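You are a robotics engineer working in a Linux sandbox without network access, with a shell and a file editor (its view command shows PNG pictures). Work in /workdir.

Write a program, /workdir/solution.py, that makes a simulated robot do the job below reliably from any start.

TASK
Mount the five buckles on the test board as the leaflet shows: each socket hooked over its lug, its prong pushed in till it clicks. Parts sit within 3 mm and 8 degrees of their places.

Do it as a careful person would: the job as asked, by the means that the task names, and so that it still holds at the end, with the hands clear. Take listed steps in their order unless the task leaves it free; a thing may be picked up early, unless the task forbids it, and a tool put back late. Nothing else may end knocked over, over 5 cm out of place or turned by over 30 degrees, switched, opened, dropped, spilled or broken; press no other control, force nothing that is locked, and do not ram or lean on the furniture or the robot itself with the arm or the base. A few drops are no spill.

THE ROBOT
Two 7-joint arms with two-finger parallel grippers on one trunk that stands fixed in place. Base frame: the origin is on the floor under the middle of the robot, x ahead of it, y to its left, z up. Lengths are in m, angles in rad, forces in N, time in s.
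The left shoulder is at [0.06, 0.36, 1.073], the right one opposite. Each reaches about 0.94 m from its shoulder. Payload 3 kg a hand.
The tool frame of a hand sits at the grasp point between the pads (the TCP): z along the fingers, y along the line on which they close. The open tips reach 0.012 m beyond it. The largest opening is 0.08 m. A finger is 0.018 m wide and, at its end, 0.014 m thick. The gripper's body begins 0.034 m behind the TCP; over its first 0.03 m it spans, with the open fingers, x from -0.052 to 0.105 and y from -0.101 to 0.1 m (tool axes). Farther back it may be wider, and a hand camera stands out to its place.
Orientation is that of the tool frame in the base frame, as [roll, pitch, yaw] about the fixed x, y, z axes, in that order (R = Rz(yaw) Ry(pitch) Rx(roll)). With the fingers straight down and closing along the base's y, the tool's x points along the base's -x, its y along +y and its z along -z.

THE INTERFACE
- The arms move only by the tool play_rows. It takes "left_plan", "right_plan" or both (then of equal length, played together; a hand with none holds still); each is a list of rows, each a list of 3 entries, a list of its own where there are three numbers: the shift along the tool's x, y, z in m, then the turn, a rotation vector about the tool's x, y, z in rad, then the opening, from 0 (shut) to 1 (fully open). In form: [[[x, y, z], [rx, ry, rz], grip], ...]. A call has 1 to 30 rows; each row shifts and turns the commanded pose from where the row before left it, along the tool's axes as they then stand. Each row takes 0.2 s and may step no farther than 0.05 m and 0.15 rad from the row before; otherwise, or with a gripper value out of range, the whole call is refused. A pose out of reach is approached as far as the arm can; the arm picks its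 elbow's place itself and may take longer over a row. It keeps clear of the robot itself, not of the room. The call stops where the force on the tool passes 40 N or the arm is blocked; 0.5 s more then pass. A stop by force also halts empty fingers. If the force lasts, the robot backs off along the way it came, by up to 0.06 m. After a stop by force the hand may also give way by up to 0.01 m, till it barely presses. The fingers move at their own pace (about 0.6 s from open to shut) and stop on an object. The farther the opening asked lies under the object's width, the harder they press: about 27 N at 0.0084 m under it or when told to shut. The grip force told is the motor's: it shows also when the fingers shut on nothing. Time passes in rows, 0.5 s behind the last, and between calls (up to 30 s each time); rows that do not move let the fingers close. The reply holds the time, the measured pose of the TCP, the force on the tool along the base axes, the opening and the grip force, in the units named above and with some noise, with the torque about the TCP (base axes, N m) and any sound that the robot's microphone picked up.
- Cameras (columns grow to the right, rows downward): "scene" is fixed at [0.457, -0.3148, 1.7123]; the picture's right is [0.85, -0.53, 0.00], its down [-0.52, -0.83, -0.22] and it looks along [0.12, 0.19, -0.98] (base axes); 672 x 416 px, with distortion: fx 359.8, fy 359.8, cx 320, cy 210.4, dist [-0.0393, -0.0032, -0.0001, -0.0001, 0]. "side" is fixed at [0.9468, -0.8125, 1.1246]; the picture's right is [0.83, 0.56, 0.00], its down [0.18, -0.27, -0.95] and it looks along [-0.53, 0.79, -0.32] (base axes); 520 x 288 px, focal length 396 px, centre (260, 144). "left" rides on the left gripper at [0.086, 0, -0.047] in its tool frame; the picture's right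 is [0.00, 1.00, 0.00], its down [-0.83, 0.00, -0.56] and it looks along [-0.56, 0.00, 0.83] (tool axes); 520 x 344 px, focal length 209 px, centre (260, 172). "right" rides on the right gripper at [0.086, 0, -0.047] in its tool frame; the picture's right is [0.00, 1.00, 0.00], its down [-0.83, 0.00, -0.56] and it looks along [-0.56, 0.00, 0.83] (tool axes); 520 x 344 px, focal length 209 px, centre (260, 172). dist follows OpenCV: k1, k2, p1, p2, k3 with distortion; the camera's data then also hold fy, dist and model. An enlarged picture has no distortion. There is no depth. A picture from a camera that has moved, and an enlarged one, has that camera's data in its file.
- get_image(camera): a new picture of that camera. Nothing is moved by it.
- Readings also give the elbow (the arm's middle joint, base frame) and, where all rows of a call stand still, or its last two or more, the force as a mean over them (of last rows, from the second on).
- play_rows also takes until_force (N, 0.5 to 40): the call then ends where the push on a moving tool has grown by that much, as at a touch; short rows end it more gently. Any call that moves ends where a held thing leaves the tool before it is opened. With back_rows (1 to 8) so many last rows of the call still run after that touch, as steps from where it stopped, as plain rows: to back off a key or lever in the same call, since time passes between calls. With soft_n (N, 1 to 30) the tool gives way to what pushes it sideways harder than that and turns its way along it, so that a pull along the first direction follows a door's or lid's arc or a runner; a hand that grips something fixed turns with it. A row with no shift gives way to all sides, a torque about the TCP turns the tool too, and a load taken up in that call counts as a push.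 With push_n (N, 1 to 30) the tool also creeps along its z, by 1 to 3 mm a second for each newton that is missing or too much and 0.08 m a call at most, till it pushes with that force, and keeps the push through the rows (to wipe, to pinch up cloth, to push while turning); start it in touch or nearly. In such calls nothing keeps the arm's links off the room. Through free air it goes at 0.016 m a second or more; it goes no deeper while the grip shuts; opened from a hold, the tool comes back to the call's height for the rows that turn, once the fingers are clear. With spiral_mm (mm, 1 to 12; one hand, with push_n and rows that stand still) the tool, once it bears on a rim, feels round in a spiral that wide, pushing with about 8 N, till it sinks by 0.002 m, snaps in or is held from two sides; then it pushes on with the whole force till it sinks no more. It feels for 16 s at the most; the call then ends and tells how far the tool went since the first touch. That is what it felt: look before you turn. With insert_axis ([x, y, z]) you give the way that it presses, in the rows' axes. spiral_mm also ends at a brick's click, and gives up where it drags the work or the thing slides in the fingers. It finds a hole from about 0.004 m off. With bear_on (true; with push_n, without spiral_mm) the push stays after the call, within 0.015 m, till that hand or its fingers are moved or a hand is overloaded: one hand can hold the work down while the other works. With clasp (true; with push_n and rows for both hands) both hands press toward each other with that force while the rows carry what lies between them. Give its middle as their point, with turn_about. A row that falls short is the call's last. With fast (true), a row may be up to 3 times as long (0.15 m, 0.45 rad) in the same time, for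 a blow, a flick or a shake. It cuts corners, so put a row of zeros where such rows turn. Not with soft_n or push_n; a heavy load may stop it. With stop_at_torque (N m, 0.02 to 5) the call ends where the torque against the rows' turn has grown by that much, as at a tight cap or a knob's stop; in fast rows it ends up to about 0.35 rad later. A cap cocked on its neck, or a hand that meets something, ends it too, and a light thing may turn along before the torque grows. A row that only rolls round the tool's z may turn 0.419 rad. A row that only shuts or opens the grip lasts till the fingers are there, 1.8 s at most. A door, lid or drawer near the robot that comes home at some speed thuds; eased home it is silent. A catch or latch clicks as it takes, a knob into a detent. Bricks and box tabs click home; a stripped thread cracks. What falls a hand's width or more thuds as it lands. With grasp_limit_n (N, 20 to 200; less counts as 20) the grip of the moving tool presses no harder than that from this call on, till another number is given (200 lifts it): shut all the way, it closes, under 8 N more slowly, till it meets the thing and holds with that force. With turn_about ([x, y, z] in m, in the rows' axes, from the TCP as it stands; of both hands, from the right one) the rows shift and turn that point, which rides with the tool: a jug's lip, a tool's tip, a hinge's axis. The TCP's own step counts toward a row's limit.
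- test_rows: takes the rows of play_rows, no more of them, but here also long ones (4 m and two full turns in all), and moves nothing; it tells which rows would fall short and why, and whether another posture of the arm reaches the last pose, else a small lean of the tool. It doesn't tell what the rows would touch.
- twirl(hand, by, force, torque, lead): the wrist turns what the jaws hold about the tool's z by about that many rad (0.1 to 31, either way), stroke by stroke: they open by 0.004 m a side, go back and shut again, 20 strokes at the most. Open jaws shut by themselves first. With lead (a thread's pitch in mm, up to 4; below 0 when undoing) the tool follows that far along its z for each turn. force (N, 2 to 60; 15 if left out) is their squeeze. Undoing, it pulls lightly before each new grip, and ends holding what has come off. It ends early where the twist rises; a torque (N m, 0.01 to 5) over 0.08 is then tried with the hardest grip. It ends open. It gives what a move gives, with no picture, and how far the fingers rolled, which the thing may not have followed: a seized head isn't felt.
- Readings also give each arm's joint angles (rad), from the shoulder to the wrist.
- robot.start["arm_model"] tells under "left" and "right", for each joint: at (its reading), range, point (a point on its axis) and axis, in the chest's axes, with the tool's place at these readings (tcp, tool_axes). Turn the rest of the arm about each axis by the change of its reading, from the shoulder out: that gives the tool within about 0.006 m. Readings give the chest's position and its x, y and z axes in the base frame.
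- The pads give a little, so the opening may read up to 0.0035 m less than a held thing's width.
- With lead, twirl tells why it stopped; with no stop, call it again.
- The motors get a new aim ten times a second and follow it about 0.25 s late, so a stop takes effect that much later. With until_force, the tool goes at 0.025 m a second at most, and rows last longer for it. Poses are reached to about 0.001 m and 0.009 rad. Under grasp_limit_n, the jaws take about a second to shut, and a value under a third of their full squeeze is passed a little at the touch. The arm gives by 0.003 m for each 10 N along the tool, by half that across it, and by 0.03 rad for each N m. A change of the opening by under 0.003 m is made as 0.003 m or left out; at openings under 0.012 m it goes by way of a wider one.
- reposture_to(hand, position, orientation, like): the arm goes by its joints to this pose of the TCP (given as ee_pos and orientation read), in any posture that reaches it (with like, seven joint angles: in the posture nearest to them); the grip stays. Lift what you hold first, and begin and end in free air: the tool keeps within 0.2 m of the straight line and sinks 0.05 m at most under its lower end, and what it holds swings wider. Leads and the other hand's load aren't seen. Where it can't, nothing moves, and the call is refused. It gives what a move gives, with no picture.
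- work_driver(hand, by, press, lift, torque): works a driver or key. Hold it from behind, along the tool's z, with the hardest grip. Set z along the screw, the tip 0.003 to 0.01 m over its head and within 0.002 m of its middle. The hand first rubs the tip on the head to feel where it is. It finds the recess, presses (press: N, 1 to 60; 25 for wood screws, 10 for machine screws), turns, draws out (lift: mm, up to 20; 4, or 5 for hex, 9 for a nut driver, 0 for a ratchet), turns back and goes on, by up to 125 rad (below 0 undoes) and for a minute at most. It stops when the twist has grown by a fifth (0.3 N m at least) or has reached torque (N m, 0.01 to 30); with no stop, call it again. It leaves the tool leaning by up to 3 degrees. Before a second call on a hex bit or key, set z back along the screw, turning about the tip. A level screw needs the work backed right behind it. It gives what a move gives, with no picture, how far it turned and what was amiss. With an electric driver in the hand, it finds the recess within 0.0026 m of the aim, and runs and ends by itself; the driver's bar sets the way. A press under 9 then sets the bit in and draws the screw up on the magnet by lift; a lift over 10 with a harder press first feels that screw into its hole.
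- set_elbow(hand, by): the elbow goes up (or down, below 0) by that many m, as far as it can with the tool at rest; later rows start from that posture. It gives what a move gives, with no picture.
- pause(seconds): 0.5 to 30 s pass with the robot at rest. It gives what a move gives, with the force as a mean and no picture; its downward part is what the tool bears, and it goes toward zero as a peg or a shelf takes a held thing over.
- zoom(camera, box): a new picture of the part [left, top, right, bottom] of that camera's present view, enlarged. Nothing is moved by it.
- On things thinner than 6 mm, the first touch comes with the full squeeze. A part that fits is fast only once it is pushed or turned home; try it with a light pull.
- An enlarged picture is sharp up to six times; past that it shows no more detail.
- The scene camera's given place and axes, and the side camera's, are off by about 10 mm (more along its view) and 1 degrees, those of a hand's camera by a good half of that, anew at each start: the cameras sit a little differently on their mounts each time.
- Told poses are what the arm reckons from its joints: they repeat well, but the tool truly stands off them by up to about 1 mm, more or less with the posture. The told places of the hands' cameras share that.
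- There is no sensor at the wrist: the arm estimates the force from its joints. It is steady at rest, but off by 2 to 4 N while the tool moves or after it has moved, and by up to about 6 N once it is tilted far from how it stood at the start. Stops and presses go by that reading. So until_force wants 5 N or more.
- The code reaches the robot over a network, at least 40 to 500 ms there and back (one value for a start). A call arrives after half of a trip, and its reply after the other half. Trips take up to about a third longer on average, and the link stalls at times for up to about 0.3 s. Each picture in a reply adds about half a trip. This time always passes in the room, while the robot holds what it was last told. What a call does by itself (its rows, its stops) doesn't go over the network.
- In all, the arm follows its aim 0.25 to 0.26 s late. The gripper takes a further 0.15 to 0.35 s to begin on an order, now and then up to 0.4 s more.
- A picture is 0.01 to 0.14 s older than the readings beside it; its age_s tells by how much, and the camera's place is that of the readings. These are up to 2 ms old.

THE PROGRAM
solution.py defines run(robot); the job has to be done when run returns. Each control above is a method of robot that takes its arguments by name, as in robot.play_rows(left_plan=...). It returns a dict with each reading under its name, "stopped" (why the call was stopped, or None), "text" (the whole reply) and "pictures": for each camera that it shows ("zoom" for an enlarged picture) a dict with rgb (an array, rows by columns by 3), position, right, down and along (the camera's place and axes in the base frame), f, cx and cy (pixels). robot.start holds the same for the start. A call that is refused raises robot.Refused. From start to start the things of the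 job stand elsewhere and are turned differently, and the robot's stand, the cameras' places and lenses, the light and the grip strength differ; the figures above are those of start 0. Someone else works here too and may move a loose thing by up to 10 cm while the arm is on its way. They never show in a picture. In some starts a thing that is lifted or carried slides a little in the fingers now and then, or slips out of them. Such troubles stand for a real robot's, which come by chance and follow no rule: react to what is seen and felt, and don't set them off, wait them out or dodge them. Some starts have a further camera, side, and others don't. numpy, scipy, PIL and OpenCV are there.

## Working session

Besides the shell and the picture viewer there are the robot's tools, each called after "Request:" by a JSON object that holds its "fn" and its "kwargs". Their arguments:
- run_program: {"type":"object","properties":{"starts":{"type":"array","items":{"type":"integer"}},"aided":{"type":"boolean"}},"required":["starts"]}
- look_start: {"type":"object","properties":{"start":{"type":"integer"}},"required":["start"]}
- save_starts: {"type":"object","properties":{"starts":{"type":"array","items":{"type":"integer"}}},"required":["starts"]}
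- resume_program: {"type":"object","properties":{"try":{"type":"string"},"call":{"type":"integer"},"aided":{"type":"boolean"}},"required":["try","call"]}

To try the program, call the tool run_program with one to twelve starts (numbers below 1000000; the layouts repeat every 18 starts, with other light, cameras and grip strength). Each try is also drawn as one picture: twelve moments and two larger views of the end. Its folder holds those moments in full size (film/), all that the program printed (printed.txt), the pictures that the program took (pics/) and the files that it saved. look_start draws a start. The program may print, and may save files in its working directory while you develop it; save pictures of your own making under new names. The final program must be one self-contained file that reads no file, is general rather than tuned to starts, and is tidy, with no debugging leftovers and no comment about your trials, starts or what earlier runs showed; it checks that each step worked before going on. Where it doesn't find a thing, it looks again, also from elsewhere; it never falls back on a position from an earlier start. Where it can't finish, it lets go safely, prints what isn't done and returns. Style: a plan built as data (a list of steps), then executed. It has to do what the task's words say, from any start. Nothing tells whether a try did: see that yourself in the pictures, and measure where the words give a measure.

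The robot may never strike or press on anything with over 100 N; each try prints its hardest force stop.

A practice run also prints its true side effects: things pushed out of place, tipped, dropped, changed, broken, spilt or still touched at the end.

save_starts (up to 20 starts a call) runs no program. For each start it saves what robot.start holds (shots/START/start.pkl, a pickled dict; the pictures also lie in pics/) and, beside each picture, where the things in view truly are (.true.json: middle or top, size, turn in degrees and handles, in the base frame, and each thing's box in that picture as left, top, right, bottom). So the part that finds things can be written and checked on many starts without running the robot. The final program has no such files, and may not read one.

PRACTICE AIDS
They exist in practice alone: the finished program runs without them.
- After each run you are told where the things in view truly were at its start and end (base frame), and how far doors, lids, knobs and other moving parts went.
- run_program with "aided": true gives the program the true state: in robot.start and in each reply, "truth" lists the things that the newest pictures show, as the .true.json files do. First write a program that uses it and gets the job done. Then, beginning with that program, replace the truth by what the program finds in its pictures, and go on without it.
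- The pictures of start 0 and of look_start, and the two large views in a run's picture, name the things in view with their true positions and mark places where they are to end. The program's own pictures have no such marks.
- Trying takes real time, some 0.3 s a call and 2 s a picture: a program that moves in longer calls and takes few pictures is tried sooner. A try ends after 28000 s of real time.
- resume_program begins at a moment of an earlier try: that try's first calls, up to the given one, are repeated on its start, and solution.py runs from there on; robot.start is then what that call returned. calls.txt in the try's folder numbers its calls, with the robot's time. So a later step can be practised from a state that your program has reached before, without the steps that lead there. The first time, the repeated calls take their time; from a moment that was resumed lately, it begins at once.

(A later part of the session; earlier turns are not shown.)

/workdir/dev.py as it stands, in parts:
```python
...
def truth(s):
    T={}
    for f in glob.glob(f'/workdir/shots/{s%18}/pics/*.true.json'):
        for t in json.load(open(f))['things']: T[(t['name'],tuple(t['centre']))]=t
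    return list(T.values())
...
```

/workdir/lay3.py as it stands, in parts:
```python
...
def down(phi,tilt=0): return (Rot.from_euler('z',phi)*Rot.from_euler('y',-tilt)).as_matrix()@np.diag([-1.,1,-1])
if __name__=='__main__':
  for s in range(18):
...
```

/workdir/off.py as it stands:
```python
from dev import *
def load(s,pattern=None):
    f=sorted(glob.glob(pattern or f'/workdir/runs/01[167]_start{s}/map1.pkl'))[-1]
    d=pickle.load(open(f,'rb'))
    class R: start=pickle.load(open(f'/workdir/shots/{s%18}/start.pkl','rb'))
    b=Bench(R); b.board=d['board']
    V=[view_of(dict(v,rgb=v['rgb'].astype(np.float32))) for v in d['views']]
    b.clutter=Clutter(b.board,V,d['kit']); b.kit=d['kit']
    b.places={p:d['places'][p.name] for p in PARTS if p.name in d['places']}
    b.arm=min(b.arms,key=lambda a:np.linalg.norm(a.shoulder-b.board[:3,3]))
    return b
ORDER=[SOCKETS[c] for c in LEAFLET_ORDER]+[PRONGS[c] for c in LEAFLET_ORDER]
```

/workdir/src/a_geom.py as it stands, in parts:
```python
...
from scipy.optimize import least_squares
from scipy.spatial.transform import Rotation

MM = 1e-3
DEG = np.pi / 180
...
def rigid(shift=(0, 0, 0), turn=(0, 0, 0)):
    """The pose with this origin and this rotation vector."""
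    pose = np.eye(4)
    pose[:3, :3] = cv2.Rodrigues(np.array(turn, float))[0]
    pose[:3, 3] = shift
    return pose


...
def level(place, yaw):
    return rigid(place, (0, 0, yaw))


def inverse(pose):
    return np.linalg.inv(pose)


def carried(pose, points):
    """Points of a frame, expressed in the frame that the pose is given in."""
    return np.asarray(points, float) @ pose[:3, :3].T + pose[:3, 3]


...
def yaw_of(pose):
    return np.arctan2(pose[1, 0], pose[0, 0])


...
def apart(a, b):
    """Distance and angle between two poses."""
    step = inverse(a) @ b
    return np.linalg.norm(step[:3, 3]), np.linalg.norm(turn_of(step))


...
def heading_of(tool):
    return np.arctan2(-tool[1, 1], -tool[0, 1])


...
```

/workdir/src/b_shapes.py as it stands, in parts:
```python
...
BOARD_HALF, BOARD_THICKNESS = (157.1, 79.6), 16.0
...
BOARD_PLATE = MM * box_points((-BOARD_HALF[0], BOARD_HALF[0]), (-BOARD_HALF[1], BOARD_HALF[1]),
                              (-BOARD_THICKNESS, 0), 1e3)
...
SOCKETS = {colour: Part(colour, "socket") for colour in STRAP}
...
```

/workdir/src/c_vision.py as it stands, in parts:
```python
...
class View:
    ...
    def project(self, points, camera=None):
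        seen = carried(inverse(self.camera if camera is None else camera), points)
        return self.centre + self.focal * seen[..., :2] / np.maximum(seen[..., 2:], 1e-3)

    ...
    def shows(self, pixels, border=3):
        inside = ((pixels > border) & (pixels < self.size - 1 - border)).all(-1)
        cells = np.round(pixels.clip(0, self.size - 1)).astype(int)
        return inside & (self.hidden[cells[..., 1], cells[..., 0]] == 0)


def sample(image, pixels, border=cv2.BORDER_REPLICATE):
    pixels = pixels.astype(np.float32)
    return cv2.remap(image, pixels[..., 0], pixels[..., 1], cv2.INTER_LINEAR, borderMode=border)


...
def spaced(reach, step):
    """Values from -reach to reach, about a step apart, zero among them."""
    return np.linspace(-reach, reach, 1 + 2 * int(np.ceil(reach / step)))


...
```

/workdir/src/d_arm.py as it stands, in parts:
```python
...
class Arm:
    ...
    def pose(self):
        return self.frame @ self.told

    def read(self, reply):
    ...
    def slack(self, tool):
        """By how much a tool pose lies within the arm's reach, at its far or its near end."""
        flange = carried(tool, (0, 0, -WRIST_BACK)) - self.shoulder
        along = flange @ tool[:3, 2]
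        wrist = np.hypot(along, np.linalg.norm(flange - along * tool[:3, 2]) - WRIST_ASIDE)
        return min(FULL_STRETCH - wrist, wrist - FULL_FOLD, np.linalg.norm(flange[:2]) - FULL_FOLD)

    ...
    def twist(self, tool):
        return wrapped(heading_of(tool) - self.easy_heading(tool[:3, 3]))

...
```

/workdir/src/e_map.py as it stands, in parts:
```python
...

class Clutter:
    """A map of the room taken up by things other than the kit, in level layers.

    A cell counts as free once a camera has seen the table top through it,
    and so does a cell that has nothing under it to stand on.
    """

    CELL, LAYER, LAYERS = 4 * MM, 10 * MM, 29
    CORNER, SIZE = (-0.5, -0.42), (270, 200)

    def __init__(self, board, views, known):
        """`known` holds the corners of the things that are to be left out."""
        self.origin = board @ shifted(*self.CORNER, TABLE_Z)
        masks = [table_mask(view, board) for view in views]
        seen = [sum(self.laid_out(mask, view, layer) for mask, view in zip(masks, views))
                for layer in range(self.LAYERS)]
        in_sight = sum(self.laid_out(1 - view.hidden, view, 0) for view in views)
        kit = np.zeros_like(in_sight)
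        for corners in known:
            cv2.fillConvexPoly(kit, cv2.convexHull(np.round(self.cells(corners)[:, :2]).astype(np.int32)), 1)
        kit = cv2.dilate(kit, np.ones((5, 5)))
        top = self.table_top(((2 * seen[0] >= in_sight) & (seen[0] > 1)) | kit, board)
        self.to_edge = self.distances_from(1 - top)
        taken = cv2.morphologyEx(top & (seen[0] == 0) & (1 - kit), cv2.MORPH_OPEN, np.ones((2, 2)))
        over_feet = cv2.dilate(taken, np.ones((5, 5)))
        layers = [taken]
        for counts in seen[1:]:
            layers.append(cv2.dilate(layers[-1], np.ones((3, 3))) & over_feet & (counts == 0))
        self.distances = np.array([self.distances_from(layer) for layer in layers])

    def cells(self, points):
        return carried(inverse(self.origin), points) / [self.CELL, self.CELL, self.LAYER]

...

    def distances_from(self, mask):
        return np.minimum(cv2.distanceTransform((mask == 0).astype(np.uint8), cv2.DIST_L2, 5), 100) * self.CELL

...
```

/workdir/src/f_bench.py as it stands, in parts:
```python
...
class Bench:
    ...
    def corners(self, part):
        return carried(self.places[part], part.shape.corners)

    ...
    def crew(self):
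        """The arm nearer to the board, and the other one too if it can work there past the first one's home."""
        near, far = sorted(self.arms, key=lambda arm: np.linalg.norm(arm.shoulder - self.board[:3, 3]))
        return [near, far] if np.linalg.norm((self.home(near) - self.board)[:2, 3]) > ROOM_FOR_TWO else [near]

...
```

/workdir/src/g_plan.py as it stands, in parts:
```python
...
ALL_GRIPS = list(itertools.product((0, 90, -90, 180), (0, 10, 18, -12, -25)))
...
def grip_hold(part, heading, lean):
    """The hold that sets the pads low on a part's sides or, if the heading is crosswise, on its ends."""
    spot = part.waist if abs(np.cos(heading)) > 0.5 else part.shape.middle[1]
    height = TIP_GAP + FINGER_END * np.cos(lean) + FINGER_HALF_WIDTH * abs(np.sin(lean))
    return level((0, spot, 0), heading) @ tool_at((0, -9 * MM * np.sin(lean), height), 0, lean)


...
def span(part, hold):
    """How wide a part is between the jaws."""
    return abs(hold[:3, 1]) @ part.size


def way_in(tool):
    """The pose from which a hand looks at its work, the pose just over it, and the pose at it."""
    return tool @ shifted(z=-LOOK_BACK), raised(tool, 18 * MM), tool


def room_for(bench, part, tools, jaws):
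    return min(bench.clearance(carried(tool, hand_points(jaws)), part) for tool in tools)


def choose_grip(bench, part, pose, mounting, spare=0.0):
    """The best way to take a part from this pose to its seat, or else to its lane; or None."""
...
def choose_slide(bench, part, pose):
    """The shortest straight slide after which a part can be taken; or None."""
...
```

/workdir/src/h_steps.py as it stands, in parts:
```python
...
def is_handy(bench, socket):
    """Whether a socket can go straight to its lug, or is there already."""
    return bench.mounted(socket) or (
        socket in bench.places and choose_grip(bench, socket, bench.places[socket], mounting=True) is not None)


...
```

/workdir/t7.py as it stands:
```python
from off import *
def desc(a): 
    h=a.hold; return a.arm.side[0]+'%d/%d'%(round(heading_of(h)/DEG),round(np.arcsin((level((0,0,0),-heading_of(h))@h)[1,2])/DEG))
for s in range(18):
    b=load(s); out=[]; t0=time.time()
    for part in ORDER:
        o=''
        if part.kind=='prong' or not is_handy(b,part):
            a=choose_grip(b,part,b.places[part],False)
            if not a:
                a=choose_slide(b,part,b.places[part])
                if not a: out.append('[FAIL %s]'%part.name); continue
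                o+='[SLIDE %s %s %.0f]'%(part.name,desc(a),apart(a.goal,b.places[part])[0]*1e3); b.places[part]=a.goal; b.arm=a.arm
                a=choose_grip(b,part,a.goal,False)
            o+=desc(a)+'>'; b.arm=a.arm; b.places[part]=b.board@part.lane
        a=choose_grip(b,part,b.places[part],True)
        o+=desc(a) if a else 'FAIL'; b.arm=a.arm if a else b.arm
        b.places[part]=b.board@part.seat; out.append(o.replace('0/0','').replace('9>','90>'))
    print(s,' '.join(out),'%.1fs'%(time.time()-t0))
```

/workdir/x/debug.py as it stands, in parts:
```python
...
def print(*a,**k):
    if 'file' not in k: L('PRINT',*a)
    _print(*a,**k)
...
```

```bash
cd /workdir && python3 summ.py 031 | cut -c1-220; echo; grep -B8 -A3 "STOP" runs/031_start20/log.txt | cut -c1-230; echo; grep -B10 -A5 "STOP" runs/031_start22/log.txt | cut -c1-230; echo;  grep -B9 -A3 "missed" runs/031_start25/log.txt | cut -c1-230
```

```text
031_start20 t  509.8  grip 30.8 minsup 0.77 snaps [22, 22, 14, 18, 10] lower -0.8 1.1 -0.5 1.6 0.7 1.1 -0.5 1.2 0.8 1.3
      314.9 #221    STOP stopped in row 14 (right hand): the held thing left the tool; the commanded pose is now the measured one
      314.9 #221 PRINT red prong, lay it before its socket: the right arm was stopped on its way
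031_start22 t  568.9  grip 42.8 minsup 0.71 snaps [12, 15, 19, 15, 19] lower 0.8 1.4 -0.3 1.0 -0.5 1.1 0.1 0.4 0.6 0.2 1.2
      165.5 #105    STOP stopped in row 1 (right hand): the force on the tool passed its limit at 40 N (the readings are from after the stop); the commande
      195.8 #124    STOP stopped in row 5 (right hand): the held thing left the tool; the commanded pose is now the measured one
      195.8 #124 PRINT black socket, hook it over its lug: the black socket did not come up
      307.4 #197   held green prong [0.0, -0.5, -2.9, -2.1, 0.1, -0.1] 0.82 ov 42
031_start24 t  458.6  grip 30.1 minsup 0.70 snaps [18, 17, 18, 21, 21] lower 0.7 1.0 -0.0 1.2 0.6 0.7 -0.1 0.8 0.8 0.8
031_start25 t  580.8  grip 32.2 minsup 0.70 snaps [18, 12, 14, 18] lower -0.6 0.9 0.4 0.9 -0.5 0.7 -0.1 0.9
       60.2 #47   SLIDE green socket None 0.2s
       60.2 #47 PRINT green socket, lay it where the jaws have room: the green socket cannot be got at
       92.6 #77   SLIDE green socket None 0.1s
       92.6 #77 PRINT green socket, lay it where the jaws have room: the green socket cannot be got at
      125.2 #108   SLIDE green socket None 0.2s
      125.2 #108 PRINT green socket, lay it where the jaws have room: the green socket cannot be got at
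      155.5 #138   SLIDE green socket None 0.1s
      155.5 #138 PRINT green socket, lay it where the jaws have room: the green socket cannot be got at
      186.0 #168   SLIDE green socket None 0.2s
      186.0 #168 PRINT green socket, lay it where the jaws have room: the green socket cannot be got at
      337.9 #277 PRINT yellow prong, lay it before its socket: the jaws missed the yellow prong
      580.8 #455 PRINT Not done: green socket, lay it where the jaws have room.
      580.8 #455 PRINT Not done: green socket, hook it over its lug.
      580.8 #455 PRINT Not done: green prong, lay it before its socket.
      580.8 #455 PRINT Not done: green prong, push it in till it clicks.
      580.8 #455 PRINT Not done: green prong, see that its buckle still holds.
031_start26 t  540.0  grip 32.0 minsup 0.67 snaps [14, 18, 16, 20, 13] lower -0.7 0.9 0.5 0.9 -0.5 0.4 -0.0 0.5 -0.5 0.9
      219.0 #137   lying black socket moved [0.1, 0.0, -0.0, -0.0, -0.0, -0.1] at [116.1, 11.6, -0.0, -0.0, -0.0, -0.1] 0.67 ov 30
031_start28 t  559.1  grip 35.0 minsup 0.74 snaps [15, 20, 16, 20, 18] lower 0.1 1.1 0.2 1.6 -0.1 1.0 -0.5 1.2 0.1 0.9
      470.9 #312   SLIDE blue prong ('right', '
      489.1 #322   lying blue prong moved [6.8, 0.6, 0.0, -0.0, 0.0, -0.2] at [227.1, 81.6, -16.0, -0.0, -0.0, 7.0] 0.85 ov 55

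 300.6 #213   GRIP red prong ('right', 'hold', [0.0, -13.0, 15.5, 0.0, 0.0, 0.0], 'jaws 32', 'slack 191', False) 0.0s
 300.6 #213    route right [(-77, 16, 95), (-77, 16, 95), (127, -186, 95), (127, -186, 95)]
 304.0 #214       Q r [-0.391  0.346  0.321  2.463 -0.293  0.363 -0.438] elbow [ 0.237 -0.405  1.344] aside -0.041 twist -8 slack 0.172 err 2.6 0.4
 305.1 #216   lying red prong moved [0.1, 0.6, 0.0, 0.0, -0.0, -0.0] at [129.6, -172.6, -16.0, 0.0, -0.0, -8.8] 0.95 ov 41
 306.6 #217       Q r [-0.302  0.506  0.211  2.407 -0.396  0.255 -0.36 ] elbow [ 0.279 -0.41   1.31 ] aside -0.045 twist -8 slack 0.186 err 0.8 0.3
 308.4 #218    lower left 0.7 off [-0.1 -0.2] F [-0.6  1.2  1.3] False
 310.1 #219    jaws 0.0 -> 22.6
 311.7 #220    route right [(127, -185, 48), (127, -185, 48), (-128, -28, 48), (-128, -28, 48)]
 314.9 #221    STOP stopped in row 14 (right hand): the held thing left the tool; the commanded pose is now the measured one
 314.9 #221       Q r [ 0.229  0.459  0.318  2.365 -0.414  0.372  0.124] elbow [ 0.259 -0.287  1.322] aside -0.054 twist -35 slack 0.198 err 0.9 0.5
 314.9 #221 PRINT red prong, lay it before its socket: the right arm was stopped on its way
 317.6 #223 STEP ('red prong', 'lay it before its socket', 1)

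 153.2 #96    jaws 36.6 -> 36.6
 156.0 #98       Q r [ 0.456  0.874  0.265  1.421 -0.274  0.888  0.024] elbow [ 0.314 -0.211  1.215] aside -0.038 twist -38 slack 0.081 err 0.8 0.0
 156.0 #99   lying yellow socket moved [0.3, 0.4, 0.0, 0.0, -0.0, -0.2] at [-75.7, 25.0, 0.0, 0.0, -0.0, -0.2] 0.88 ov 21
 156.0 #99 STEP ('red socket', 'hook it over its lug', 0)
 156.0 #99   GRIP red socket ('right', 'hold', [0.0, 22.8, 15.5, 0.0, 0.0, 0.0], 'jaws 32', 'slack 220', False) 0.0s
 156.0 #99    route right [(-77, 52, 88), (-77, 52, 88), (-205, -97, 88), (-205, -97, 88)]
 159.2 #100       Q r [ 0.471  0.531  0.36   2.126 -0.346  0.546  0.138] elbow [ 0.249 -0.232  1.307] aside -0.057 twist -39 slack 0.234 err 1.3 0.5
 160.4 #102   lying red socket moved [-0.1, 0.7, -0.0, -0.0, -0.0, 0.3] at [-202.1, -118.7, -16.0, 0.0, -0.0, 9.0] 0.87 ov 22
 162.2 #103       Q r [ 0.531  0.665  0.284  2.08  -0.415  0.443  0.19 ] elbow [ 0.27  -0.21   1.273] aside -0.058 twist -40 slack 0.224 err 0.4 0.3
 164.3 #104    lower left -0.5 off [ 0.5 -0.1] F [ 1.  -2.2 -0.7] False
 165.5 #105    STOP stopped in row 1 (right hand): the force on the tool passed its limit at 40 N (the readings are from after the stop); the commanded pose is now the measured one
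 165.5 #105    jaws 0.0 -> 22.5
 167.2 #106    route right [(-206, -96, 47), (-206, -96, 47), (-128, 50, 47), (-128, 50, 47)]
 169.3 #107       Q r [ 0.517  0.934  0.269  1.435 -0.304  0.817  0.099] elbow [ 0.311 -0.192  1.197] aside -0.042 twist -41 slack 0.084 err 0.5 0.2
 170.4 #109   held red socket [0.8, 1.1, -0.6, 0.7, 0.1, 0.3] 0.85 ov 23
 179.4 #113    lower left 1.1 off [-0.2  0.8] F [3.2 3.  3.2] False
--
 184.1 #116       Q r [ 0.513  0.859  0.281  1.445 -0.281  0.894  0.098] elbow [ 0.302 -0.197  1.219] aside -0.040 twist -42 slack 0.085 err 1.0 0.2
 184.1 #117   lying red socket moved [-0.2, -0.0, -0.0, -0.0, -0.0, -0.5] at [-128.7, 27.8, -0.0, -0.0, -0.0, -0.5] 0.83 ov 24
 184.1 #117 STEP ('black socket', 'hook it over its lug', 0)
 184.1 #117   GRIP black socket ('right', 'hold', [0.0, 37.6, 15.5, 0.0, 0.0, 0.0], 'jaws 57', 'slack 129', False) 0.0s
 184.1 #117    route right [(-130, 51, 91), (-130, 51, 91), (-237, -6, 91), (-237, -6, 91)]
 186.9 #118       Q r [ 0.55   0.752  0.375  1.728 -0.386  0.74  -0.119] elbow [ 0.276 -0.192  1.251] aside -0.062 twist -25 slack 0.140 err 0.3 0.5
 188.1 #120   lying black socket moved [0.2, 0.7, -0.0, -0.0, -0.0, 0.1] at [-220.8, -39.1, -16.0, -0.0, -0.0, 26.4] 0.78 ov 25
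 189.9 #121       Q r [ 0.578  0.867  0.335  1.689 -0.422  0.653 -0.108] elbow [ 0.289 -0.178  1.218] aside -0.063 twist -24 slack 0.133 err 0.5 0.2
 191.8 #122    lower left 0.1 off [0.6 0.1] F [-0.1 -0.4  1.4] False
 193.9 #123    jaws 0.0 -> 47.6
 195.8 #124    STOP stopped in row 5 (right hand): the held thing left the tool; the commanded pose is now the measured one
 195.8 #124 PRINT black socket, hook it over its lug: the black socket did not come up
 198.7 #126 STEP ('black socket', 'lay it where the jaws have room', 0)
 198.7 #126 SURVEY
 203.3 #127       Q r [ 0.236  0.251  0.3    1.765 -0.152  1.447 -0.206] elbow [ 0.205 -0.3    1.36 ] aside -0.018 twist -27 slack 0.146 err 0.1 0.1
 204.5 #130   anyhow red prong [160.2, -175.2, -16.0, -0.0, -0.0, -18.7] 0.95 ov 26

 329.0 #271   lying blue socket moved [0.3, 0.4, -0.0, -0.0, -0.0, -0.1] at [45.3, 17.1, -0.0, -0.0, -0.0, -0.1] 0.80 ov 102
 329.0 #271 STEP ('yellow prong', 'lay it before its socket', 0)
 329.0 #271   GRIP yellow prong ('right', 'hold', [0.0, -13.0, 15.5, 0.0, 0.0, 0.0], 'jaws 37', 'slack 222', False) 0.0s
 329.0 #271    route right [(45, 51, 89), (45, 51, 89), (52, -156, 89), (52, -156, 89)]
 331.9 #272       Q r [ 0.169  0.384  0.152  2.351 -0.147  0.408 -0.613] elbow [ 0.249 -0.315  1.335] aside -0.020 twist -4 slack 0.205 err 0.7 0.3
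 333.0 #274   lying yellow prong moved [0.1, 0.1, 0.0, -0.0, -0.0, 0.0] at [48.6, -143.8, -16.0, -0.0, -0.0, 15.6] 0.97 ov 103
 334.5 #275       Q r [ 0.227  0.538  0.089  2.311 -0.159  0.3   -0.607] elbow [ 0.285 -0.301  1.302] aside -0.019 twist -4 slack 0.217 err 0.8 0.3
 336.3 #276    lower left 0.3 off [0.7 0.1] F [-0.7  0.3 -1.7] False
 337.9 #277    jaws 0.0 -> 0.0
 337.9 #277 PRINT yellow prong, lay it before its socket: the jaws missed the yellow prong
 341.7 #279 STEP ('yellow prong', 'lay it before its socket', 1)
 341.7 #279 SURVEY
 345.1 #280       Q r [ 0.227  0.098  0.269  1.967 -0.122  1.386 -0.241] elbow [ 0.162 -0.314  1.38 ] aside -0.007 twist -26 slack 0.192 err 0.6 0.5
```

```bash
cd /workdir && cat t10.py; cat > t12.py <<'E'
import sys
from off import *
def draw(b,name):
    im=np.zeros(b.clutter.distances.shape[1:]+(3,),np.uint8); im[b.clutter.to_edge>0]=(70,70,70)
    h=(b.clutter.distances==0).sum(0); im[h>0]=cv2.applyColorMap((h*9).astype(np.uint8),cv2.COLORMAP_JET)[h>0]
    im=cv2.resize(im,None,fx=4,fy=4,interpolation=cv2.INTER_NEAREST)
    for c in [b.corners(p) for p in b.places]+[carried(b.board,BOARD_PLATE)]:
        cv2.polylines(im,[cv2.convexHull(np.round((b.clutter.cells(c)[:,:2]+.5)*4).astype(np.int32))],True,(255,255,255),1)
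    return im[::-1]
if __name__=='__main__':
    a=load(25,'/workdir/runs/031_start25/map1.pkl'); c=load(7)
    cv2.imwrite('tmp.png',np.vstack([draw(a,'')[60:620],draw(c,'')[60:620]]))
    for b in (a,c):
        part=SOCKETS['green']; pose=b.places[part]; arm=b.arm
        print(np.round(carried(inverse(b.board),pose[:3,3]),3),len(b.crew()))
        for h,l in ALL_GRIPS:
            hold=grip_hold(part,h*DEG,l*DEG); t=way_in(pose@hold)
            print(h,l,'slack',[round(arm.slack(x)*1e3) for x in t],'tw',round(arm.twist(t[2])/DEG),'room',[round(room_for(b,part,[x],span(part,hold)+5*MM)*1e3) for x in t])
E
python3 t12.py
```

```text
from off import *
ims=[]
for s in range(18):
    b=load(s); im=map_picture(b.clutter,b.kit+truth_boxes(truth(s)))[20:330,80:520].copy(); cv2.putText(im,str(s),(5,20),0,.6,(255,255,0),2); ims.append(im)
mont(ims,'tmp/o.png',5,.72)
[-0.234  0.047 -0.016] 1
0 0 slack [110, 102, 98] tw -39 room [-7, -7, -7]
0 10 slack [156, 134, 129] tw -39 room [1, -7, -7]
0 18 slack [189, 155, 150] tw -39 room [17, -3, -3]
0 -12 slack [49, 58, 55] tw -39 room [-7, -7, -7]
0 -25 slack [-20, 7, 4] tw -39 room [-7, -7, -7]
90 0 slack [119, 111, 107] tw 51 room [-7, -7, -7]
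90 10 slack [112, 106, 103] tw 51 room [-7, -7, -7]
90 18 slack [104, 101, 97] tw 51 room [-7, -7, -7]
90 -12 slack [122, 113, 110] tw 51 room [-7, -7, -7]
90 -25 slack [118, 111, 107] tw 50 room [11, -7, -3]
-90 0 slack [119, 111, 107] tw -129 room [-7, -7, -7]
-90 10 slack [122, 113, 109] tw -129 room [-7, -7, -7]
-90 18 slack [121, 113, 109] tw -130 room [1, -7, -7]
-90 -12 slack [110, 105, 102] tw -129 room [-7, -7, -7]
-90 -25 slack [94, 94, 91] tw -129 room [-7, -7, -7]
180 0 slack [110, 102, 98] tw 141 room [-7, -7, -7]
180 10 slack [59, 66, 63] tw 141 room [-7, -7, -7]
180 18 slack [17, 35, 32] tw 141 room [-7, -7, -7]
180 -12 slack [165, 139, 135] tw 141 room [-7, -7, -7]
180 -25 slack [213, 169, 163] tw 141 room [-7, -7, -7]
[-0.234  0.047 -0.016] 1
0 0 slack [110, 103, 99] tw -38 room [-7, -7, -7]
0 10 slack [157, 134, 130] tw -38 room [13, -3, -3]
0 18 slack [190, 155, 150] tw -38 room [33, 9, 9]
0 -12 slack [50, 59, 56] tw -38 room [-7, -7, -7]
0 -25 slack [-19, 8, 5] tw -38 room [-7, -7, -7]
90 0 slack [120, 112, 108] tw 52 room [-7, -7, -7]
90 10 slack [112, 106, 103] tw 52 room [-7, -7, -7]
90 18 slack [103, 100, 97] tw 52 room [-7, -7, -7]
90 -12 slack [124, 115, 111] tw 52 room [5, -7, -7]
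90 -25 slack [121, 114, 110] tw 52 room [14, 1, -1]
-90 0 slack [120, 112, 108] tw -128 room [-7, -7, -7]
-90 10 slack [123, 115, 111] tw -128 room [2, -7, -7]
-90 18 slack [123, 115, 111] tw -128 room [21, -7, -7]
-90 -12 slack [110, 105, 102] tw -128 room [-7, -7, -7]
-90 -25 slack [92, 93, 90] tw -128 room [-7, -7, -7]
180 0 slack [110, 103, 99] tw 142 room [-7, -7, -7]
180 10 slack [60, 67, 64] tw 142 room [-7, -7, -7]
180 18 slack [18, 36, 33] tw 142 room [-7, -7, -7]
180 -12 slack [166, 140, 136] tw 142 room [-1, -7, -7]
180 -25 slack [213, 170, 164] tw 142 room [19, -3, -7]
```

View /workdir/tmp.png

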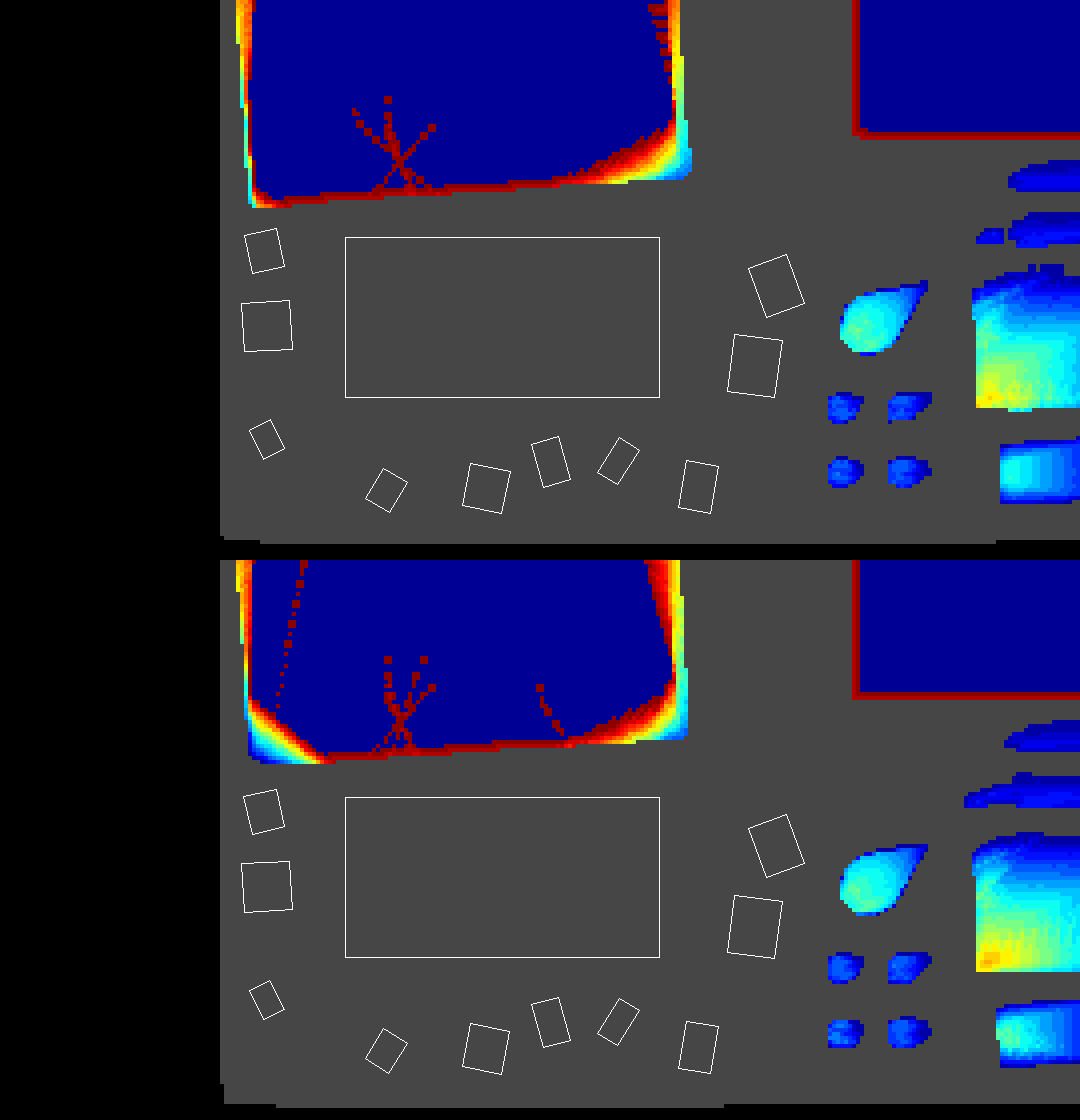

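```bash
cd /workdir && python3 - <<'E'
from off import *
d=pickle.load(open('runs/031_start25/map1.pkl','rb'))
ims=[np.ascontiguousarray(v['rgb'][...,::-1]) for v in d['views']]
cv2.imwrite('tmp.png',np.vstack([np.hstack(ims[:3]),np.hstack(ims[3:6])]))
for s in (7,12,13,17):
    print([t for t in truth(s) if t['name']=='leaflet'][:1])
E
```

```text
[{'name': 'leaflet', 'centre': [0.744, 0.148, 0.853], 'size': [0.42, 0.193, 0.265], 'yaw': -41.0, 'tilt': 0, 'foot_top_z': [0.72, 0.985], 'box': [162, 76, 423, 344]}]
[{'name': 'leaflet', 'centre': [0.769, 0.08, 0.853], 'size': [0.42, 0.193, 0.265], 'yaw': -45.0, 'tilt': 0, 'foot_top_z': [0.72, 0.985], 'box': [145, 113, 361, 344]}]
[{'name': 'leaflet', 'centre': [0.77, 0.106, 0.853], 'size': [0.42, 0.193, 0.265], 'yaw': -46.0, 'tilt': 0, 'foot_top_z': [0.72, 0.985], 'box': [121, 82, 344, 344]}]
[{'name': 'leaflet', 'centre': [0.561, 0.563, 0.853], 'size': [0.42, 0.193, 0.265], 'yaw': 3.0, 'tilt': 0, 'foot_top_z': [0.72, 0.985], 'box': [194, 68, 492, 344]}]
```

View /workdir/tmp.png

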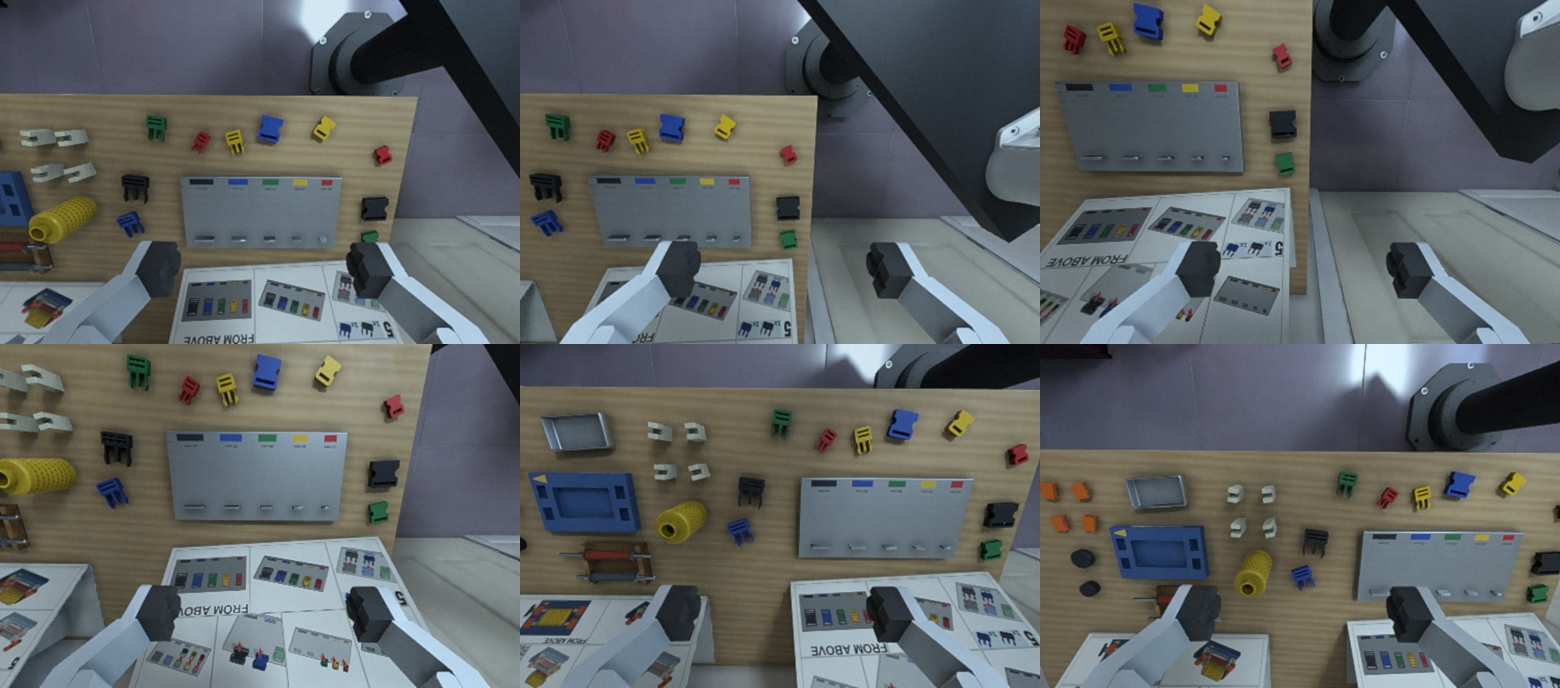

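```bash
cd /workdir && python3 - <<'E'
p='src/a_geom.py'; s=open(p).read()
s=s.replace("from scipy.spatial.transform import Rotation\n","from scipy.spatial.transform import Rotation\nfrom scipy.stats import siegelslopes\n")
open(p,'w').write(s)
p='src/e_map.py'; s=open(p).read()
s=s.replace('''class Clutter:
''','''def likeness(views, spots):
    """How well pictures agree, from -1 to 1, on the pattern that they show at a grid of spots."""
    patterns = []
    for view in views:
        pixels = view.project(spots)
        shown, grey = np.float32(view.shows(pixels)), np.log(sample(view.rgb, pixels).mean(-1) + 8)
        fine, coarse = (cv2.GaussianBlur(grey * shown, (0, 0), blur) / (cv2.GaussianBlur(shown, (0, 0), blur) + 1e-6)
                        for blur in (1, 4))
        patterns.append(((fine - coarse) * shown, shown))
    pairs = list(itertools.permutations(patterns, 2))
    together = sum((a * b).sum() for (a, _), (b, _) in pairs)
    return together / (sum((a ** 2 * shown).sum() for (a, _), (_, shown) in pairs) + 1e-6)


class Clutter:
''')
s=s.replace('''    A cell counts as free once a camera has seen the table top through it,
    and so does a cell that has nothing under it to stand on.
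''','''    A cell counts as free once a camera has seen the table top through it, and so does
    a cell that has nothing under it to stand on or that lies over the leaflet's face.
''')
s=s.replace('''        layers = [taken]
        for counts in seen[1:]:
            layers.append(cv2.dilate(layers[-1], np.ones((3, 3))) & over_feet & (counts == 0))
''','''        layers, ceiling = [taken], self.leaflet_heights(taken, views, board)
        for layer, counts in enumerate(seen[1:], 1):
            grown = cv2.dilate(layers[-1], np.ones((3, 3)))
            layers.append(grown & over_feet & (counts == 0) & (ceiling > layer * self.LAYER))
''')
s=s.replace('''    def distances_from(self, mask):''','''    def leaflet_heights(self, taken, views, board):
        """How high the leaflet, which leans back behind the board, stands in each cell; endless beside it."""
        column, row, _ = np.round(self.cells(carried(board, (0, BOARD_HALF[1] * MM, 0)))).astype(int)
        columns = np.arange(self.SIZE[0])
        fronts = row + taken[row:].argmax(0)
        slope, offset = siegelslopes(fronts[column - 40:column + 40], columns[column - 40:column + 40])
        _, runs = cv2.connectedComponents(np.uint8([abs(fronts - slope * columns - offset) < 2]))
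        edge = columns[runs[0] == runs[0, column]]
        foot = level(self.CELL * np.array([edge.mean(), slope * edge.mean() + offset, 0]), np.arctan(slope))
        half = len(edge) * self.CELL / 2
        face = np.dstack(np.meshgrid(spaced(half, 3 * MM), 0, np.arange(10, 160, 3) * MM)).reshape(-1, 50, 3)
        agreement, lean = max((likeness(views, carried(self.origin @ foot @ rigid(turn=(-lean, 0, 0)), face)), lean)
                              for lean in np.arange(1, 50) * DEG)
        self.debug = agreement, lean / DEG, half, np.arctan(slope) / DEG, self.origin @ foot
        cells = np.dstack([*np.meshgrid(columns, np.arange(self.SIZE[1])), np.zeros(taken.shape)]) * self.CELL
        along, back, _ = carried(inverse(foot), cells).transpose(2, 0, 1)
        on_face = (abs(along) < half + 4 * self.CELL) & (back > -3 * self.CELL) & (agreement > 0.4)
        return np.where(on_face, back / np.tan(lean), np.inf)

    def distances_from(self, mask):''')
s=s.replace('''        face = np.dstack(np.meshgrid(spaced(half, 3 * MM), 0, np.arange(10, 160, 3) * MM)).reshape(-1, 50, 3)
''','''        face = np.stack(np.meshgrid(spaced(half, 3 * MM), 0, np.arange(10, 160, 3) * MM), -1)[0]
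''')
open(p,'w').write(s)
E
cat > t13.py <<'E'
from off import *
fs=sorted(glob.glob('runs/01[167]_*/map1.pkl')+glob.glob('runs/02[04]_*/map1.pkl')+glob.glob('runs/03*/map1.pkl'),key=lambda f:int(f.split('start')[1].split('/')[0])%18)
for f in fs:
    s=int(f.split('start')[1].split('/')[0]); t0=time.time(); b=load(s,f); a,l,h,y,foot=b.clutter.debug
    T=[t for t in truth(s%18) if t['name']=='leaflet']
    err=(carried(inverse(level(T[0]['centre'],T[0]['yaw']*DEG)),foot[:3,3])*1e3).round() if T else None
    print(s,'agree %.2f lean %.0f half %.3f yaw %.1f'%(a,l,h,y),err,'%.1fs'%(time.time()-t0))
E
python3 t13.py
```

```text
0 agree 0.91 lean 25 half 0.212 yaw 7.7 [   4.  -92. -134.] 0.3s
1 agree 0.90 lean 24 half 0.212 yaw 4.9 [   7.  -91. -133.] 0.3s
1 agree 0.92 lean 25 half 0.212 yaw 4.8 [   3.  -91. -133.] 0.3s
2 agree 0.91 lean 25 half 0.214 yaw -3.4 [   4.  -91. -134.] 0.3s
20 agree 0.85 lean 23 half 0.210 yaw -3.5 [   5.  -90. -134.] 0.3s
3 agree 0.93 lean 25 half 0.214 yaw -3.8 [   4.  -91. -133.] 0.3s
3 agree 0.93 lean 25 half 0.214 yaw -3.8 [   5.  -91. -133.] 0.3s
4 agree 0.89 lean 23 half 0.212 yaw 0.0 [   3.  -89. -133.] 0.3s
22 agree 0.89 lean 23 half 0.214 yaw 0.0 [   4.  -89. -133.] 0.3s
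5 agree 0.88 lean 24 half 0.210 yaw 0.0 [   4.  -89. -134.] 0.3s
5 agree 0.88 lean 24 half 0.214 yaw 0.0 [   4.  -89. -134.] 0.3s
6 agree 0.90 lean 24 half 0.212 yaw 3.5 [   5.  -90. -133.] 0.3s
24 agree 0.92 lean 25 half 0.212 yaw 3.8 [   4.  -92. -134.] 0.3s
7 agree 0.93 lean 25 half 0.212 yaw 3.7 [   5.  -91. -133.] 0.3s
25 agree 0.92 lean 25 half 0.214 yaw 3.8 [   6.  -91. -134.] 0.3s
8 agree 0.93 lean 25 half 0.212 yaw 3.3 [   2.  -92. -134.] 0.3s
26 agree 0.93 lean 25 half 0.212 yaw 3.4 [   3.  -92. -134.] 0.3s
9 agree 0.95 lean 24 half 0.212 yaw -6.8 None 0.3s
9 agree 0.94 lean 23 half 0.212 yaw -6.6 None 0.3s
10 agree 0.92 lean 24 half 0.212 yaw 2.6 [   4.  -90. -134.] 0.3s
28 agree 0.90 lean 23 half 0.212 yaw 2.4 [   2.  -89. -134.] 0.3s
11 agree 0.92 lean 22 half 0.212 yaw -4.2 [   6.  -89. -134.] 0.3s
12 agree 0.89 lean 24 half 0.210 yaw 0.0 [   4.  -90. -134.] 0.3s
13 agree 0.88 lean 25 half 0.212 yaw 0.0 [   5.  -91. -134.] 0.3s
13 agree 0.88 lean 25 half 0.212 yaw 0.0 [   5.  -91. -134.] 0.3s
14 agree 0.92 lean 25 half 0.212 yaw 4.1 [   6.  -89. -133.] 0.3s
15 agree 0.92 lean 25 half 0.212 yaw 0.0 [   3.  -92. -134.] 0.3s
16 agree 0.87 lean 23 half 0.210 yaw -3.5 [   3.  -90. -134.] 0.3s
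17 agree 0.84 lean 24 half 0.210 yaw 2.9 [   4.  -89. -133.] 0.3s
17 agree 0.83 lean 23 half 0.210 yaw 3.0 [   5.  -89. -134.] 0.3s
17 agree 0.87 lean 24 half 0.212 yaw 2.8 [   4.  -91. -133.] 0.3s
```

```bash
cd /workdir && python3 - <<'E'
p='src/e_map.py'; s=open(p).read()
s=s.replace('''        foot = level(self.CELL * np.array([edge.mean(), slope * edge.mean() + offset, 0]), np.arctan(slope))
''','''        spots = np.float32([edge, fronts[edge]]).T * self.CELL
        right, ahead, *middle = cv2.fitLine(spots, cv2.DIST_L2, 0, 0.01, 0.01).ravel()
        foot = level((*middle, 0), np.arctan2(ahead, right))
''')
s=s.replace("half, np.arctan(slope) / DEG,","half, yaw_of(foot) / DEG,")
open(p,'w').write(s)
E
python3 t13.py | awk '{print $1,$3,$5,$9,$10,$11,$12,$13}' | tr '\n' ';'; sed -i '/self.debug/d' src/e_map.py; echo; python3 t7.py; cat > t14.py <<'E'
from off import *
import sys
def desc(a): 
    h=a.hold; return a.arm.side[0]+'%d/%d'%(round(heading_of(h)/DEG),round(np.arcsin((level((0,0,0),-heading_of(h))@h)[1,2])/DEG))
def sim(b):
    out=[]
    for part in ORDER:
        o=''
        if part not in b.places: out.append('[missing]'); continue
        if part.kind=='prong' or not is_handy(b,part):
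            a=choose_grip(b,part,b.places[part],False)
            if not a:
                a=choose_slide(b,part,b.places[part])
                if not a: out.append('[FAIL %s]'%part.name); continue
                o+='[SLIDE %s %s %.0f]'%(part.name,desc(a),apart(a.goal,b.places[part])[0]*1e3); b.places[part]=a.goal; b.arm=a.arm
                a=choose_grip(b,part,a.goal,False)
            o+=desc(a)+'>'; b.arm=a.arm; b.places[part]=b.board@part.lane
        a=choose_grip(b,part,b.places[part],True)
        o+=desc(a) if a else 'FAIL'; b.arm=a.arm if a else b.arm
        b.places[part]=b.board@part.seat; out.append(o.replace('r0/0','r').replace('l0/0','l'))
    return ' '.join(out)
if __name__=='__main__':
  for f in sorted(sum((glob.glob(f'runs/{a}*/map1.pkl') for a in sys.argv[1:]),[])):
    s=int(f.split('start')[1].split('/')[0]); print(s,s%18,sim(load(s,f)))
E
python3 t14.py 031
```

```text
0 0.90 25 7.9 [ 4. -92. -134.];1 0.89 24 5.1 [ 7. -90. -133.];1 0.91 24 5.0 [ 3. -90. -133.];2 0.91 25 -3.6 [ 4. -91. -134.];20 0.84 23 -3.4 [ 5. -90. -134.];3 0.93 25 -3.9 [ 4. -90. -133.];3 0.93 26 -3.8 [ 5. -91. -133.];4 0.90 24 0.6 [ 3. -90. -133.];22 0.91 24 0.8 [ 4. -91. -133.];5 0.89 25 0.6 [ 4. -90. -134.];5 0.89 25 0.7 [ 4. -91. -134.];6 0.89 24 3.6 [ 5. -89. -133.];24 0.92 25 3.7 [ 4. -92. -134.];7 0.93 25 3.7 [ 5. -91. -133.];25 0.92 25 4.0 [ 6. -91. -134.];8 0.93 25 3.4 [ 2. -92. -134.];26 0.92 25 3.4 [ 3. -92. -134.];9 0.95 25 -7.2 None 0.3s  ;9 0.95 24 -7.2 None 0.3s  ;10 0.91 24 2.6 [ 4. -90. -134.];28 0.90 23 2.6 [ 2. -88. -134.];11 0.92 22 -4.3 [ 6. -89. -134.];12 0.89 24 -0.0 [ 4. -90. -134.];13 0.89 25 -0.3 [ 5. -91. -134.];13 0.90 25 -0.3 [ 5. -91. -134.];14 0.91 24 4.2 [ 6. -89. -133.];15 0.91 25 0.0 [ 3. -91. -134.];16 0.87 23 -3.6 [ 3. -90. -134.];17 0.84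 24 3.0 [ 4. -89. -133.];17 0.84 24 3.0 [ 5. -89. -134.];17 0.86 24 3.0 [ 4. -91. -133.];
0 r0/10 r r r r r>r r-90>r r>r r>r r>r 0.1s
1 r180/-25>r r r r r r-90>r r>r r>r r-90>r r90/-25>r 0.1s
2 r r r r r r>r r>r r>r r-90>r r>r 0.0s
3 r r r r r r-90>r r>r r>r r-90>r [SLIDE blue prong r30/18 24]r0/10>r 0.3s
4 r r r r r r>r r>r r>r r-90/10>r r0/18>r 0.1s
5 r r90>r r r r r0/-25>r r>r r>r r>r r0/10>r 0.1s
6 r r r r r r>r r>r r>r r0/-12>r r>r 0.0s
7 r r r r r r>r r>r r>r r-90>r r-90/10>r 0.0s
8 r0/10 r r r r r-90>r r>r r>r r-90>r r0/10>r 0.1s
9 l r0/10 r r0/18 r0/18 r>r r>r r>r [SLIDE black prong r120/-35 50]r0/18>r0/10 [SLIDE blue prong r150/-35 50]r0/18>r 0.7s
10 r90/-25>r r r r r r>r r>r r>r r-90>r [SLIDE blue prong r105/-35 24]r0/18>r 0.2s
11 r r r r r r>r r>r r>r r-90>r r>r 0.0s
12 r r r r r r>r r>r r>r r-90>r r>r 0.0s
13 r0/10 r r r r r-90>r r>r r>r r>r r0/18>r 0.1s
14 r r r r r r>r r>r r>r r-90>r r0/10>r 0.0s
15 r r r r r r-90>r r>r r>r r>r r>r 0.0s
16 r r r r r r0/18>r r>r r>r r0/18>r r90>r 0.1s
17 l-90/-25>l l18>l l180/-12>l0/18 l-90/-25>l l18>l l-90>l l18>l l>l0/10 l-90>l l-90>l 0.1s
20 2 r r r r r r>r r>r r>r r-90/0>r r>r
22 4 r r r r r r>r r>r r>r r-90/10>r r0/18>r
24 6 r r r r r r>r r>r r>r r0/-12>r r>r
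25 7 r r r r r r>r r>r r>r r-90/0>r r-90/10>r
26 8 r0/10 r r r r r-90/0>r r>r r>r r-90/0>r r0/10>r
28 10 r90/-25>r r r r r r>r r>r r>r r-90/0>r [SLIDE blue prong r120/-35 24]r0/18>r
```

```bash
cd /workdir && grep "yellow prong" runs/031_start25/log.txt | cut -c1-170 | tail -12; grep "red prong" runs/031_start20/log.txt | cut -c1-170 | head -12;  grep "black socket" runs/031_start22/log.txt | cut -c1-170 | head -14
```

```text
 337.9 #277 PRINT yellow prong, lay it before its socket: the jaws missed the yellow prong
 341.7 #279 STEP ('yellow prong', 'lay it before its socket', 1)
 346.1 #284   anyhow yellow prong [-22.4, -156.6, -16.0, 0.0, 0.0, 28.2] 0.94 ov 105
 366.5 #303 STEP ('yellow prong', 'lay it before its socket', 2)
 366.5 #303   GRIP yellow prong ('right', 'hold', [0.0, -13.0, 15.5, 0.0, 0.0, 0.0], 'jaws 37', 'slack 187', False) 0.0s
 372.4 #306   lying yellow prong moved [-0.0, 0.1, -0.0, -0.0, -0.0, -0.1] at [-22.5, -156.4, -16.0, -0.0, -0.0, 28.2] 0.95 ov 111
 382.2 #313   held yellow prong [0.0, 0.1, -0.1, 0.0, 0.1, -0.0] 0.88 ov 112
 392.7 #320   lying yellow prong moved [-0.1, 0.9, -0.0, -0.0, -0.0, 0.2] at [-76.1, -20.0, -0.0, -0.0, -0.0, 0.2] 0.98 ov 113
 392.7 #320 STEP ('yellow prong', 'push it in till it clicks', 0)
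 392.7 #320   GRIP yellow prong ('right', 'hold', [0.0, -13.0, 15.5, 0.0, 0.0, 0.0], 'jaws 37', 'slack 204', False) 0.0s
 395.5 #323   lying yellow prong moved [-0.1, -0.0, -0.0, -0.0, -0.0, 0.0] at [-76.2, -20.1, -0.0, -0.0, -0.0, 0.3] 0.98 ov 114
 569.1 #448 STEP ('yellow prong', 'see that its buckle still holds', 0)
  33.5 #23   anyhow red prong [129.3, -173.2, -16.0, 0.0, -0.0, -8.7] 0.96 ov 2
 300.6 #213 STEP ('red prong', 'lay it before its socket', 0)
 300.6 #213   GRIP red prong ('right', 'hold', [0.0, -13.0, 15.5, 0.0, 0.0, 0.0], 'jaws 32', 'slack 191', False) 0.0s
 305.1 #216   lying red prong moved [0.1, 0.6, 0.0, 0.0, -0.0, -0.0] at [129.6, -172.6, -16.0, 0.0, -0.0, -8.8] 0.95 ov 41
 314.9 #221 PRINT red prong, lay it before its socket: the right arm was stopped on its way
 317.6 #223 STEP ('red prong', 'lay it before its socket', 1)
 322.5 #227   anyhow red prong [-109.9, -28.7, -0.0, -0.0, -0.0, -0.3] 0.99 ov 42
 344.5 #245 STEP ('red prong', 'lay it before its socket', 2)
 344.5 #245   GRIP red prong ('right', 'hold', [0.0, -13.0, 15.5, 0.0, 0.0, 0.0], 'jaws 32', 'slack 195', False) 0.0s
 351.4 #248   lying red prong moved [0.2, -0.4, 0.0, -0.0, 0.0, -0.1] at [-109.7, -29.1, 0.0, -0.0, -0.0, -0.4] 0.97 ov 45
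 360.2 #255   held red prong [-0.4, -0.3, 0.7, -0.5, -0.2, -0.3] 0.95 ov 46
 370.0 #262   lying red prong moved [0.2, 0.6, 0.0, -0.0, -0.0, 0.3] at [-128.3, -13.9, 0.0, -0.0, -0.0, 0.3] 0.97 ov 47
  65.8 #47   anyhow black socket [-220.7, -39.9, -16.0, 0.0, -0.0, 26.3] 0.85 ov 13
 184.1 #117 STEP ('black socket', 'hook it over its lug', 0)
 184.1 #117   GRIP black socket ('right', 'hold', [0.0, 37.6, 15.5, 0.0, 0.0, 0.0], 'jaws 57', 'slack 129', False) 0.0s
 188.1 #120   lying black socket moved [0.2, 0.7, -0.0, -0.0, -0.0, 0.1] at [-220.8, -39.1, -16.0, -0.0, -0.0, 26.4] 0.78 ov 25
 195.8 #124 PRINT black socket, hook it over its lug: the black socket did not come up
 198.7 #126 STEP ('black socket', 'lay it where the jaws have room', 0)
 204.5 #135   anyhow black socket [-216.1, -56.2, -16.0, -0.0, -0.0, 24.0] 0.77 ov 32
 229.2 #151 STEP ('black socket', 'hook it over its lug', 1)
 229.2 #151   GRIP black socket ('right', 'hold', [0.0, 37.6, 15.5, 0.0, 0.0, 0.0], 'jaws 57', 'slack 145', False) 0.0s
 237.1 #154   lying black socket moved [0.1, 0.9, -0.0, -0.0, -0.0, 0.1] at [-216.4, -55.4, -16.0, -0.0, -0.0, 24.1] 0.79 ov 35
 249.0 #161   held black socket [0.7, 0.7, -0.5, 0.5, 0.3, 0.1] 0.88 ov 36
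 262.7 #169   lying black socket moved [-0.0, -0.5, -0.0, 0.0, -0.0, -0.7] at [116.0, 11.0, -0.0, 0.0, -0.0, -0.7] 0.71 ov 37
```

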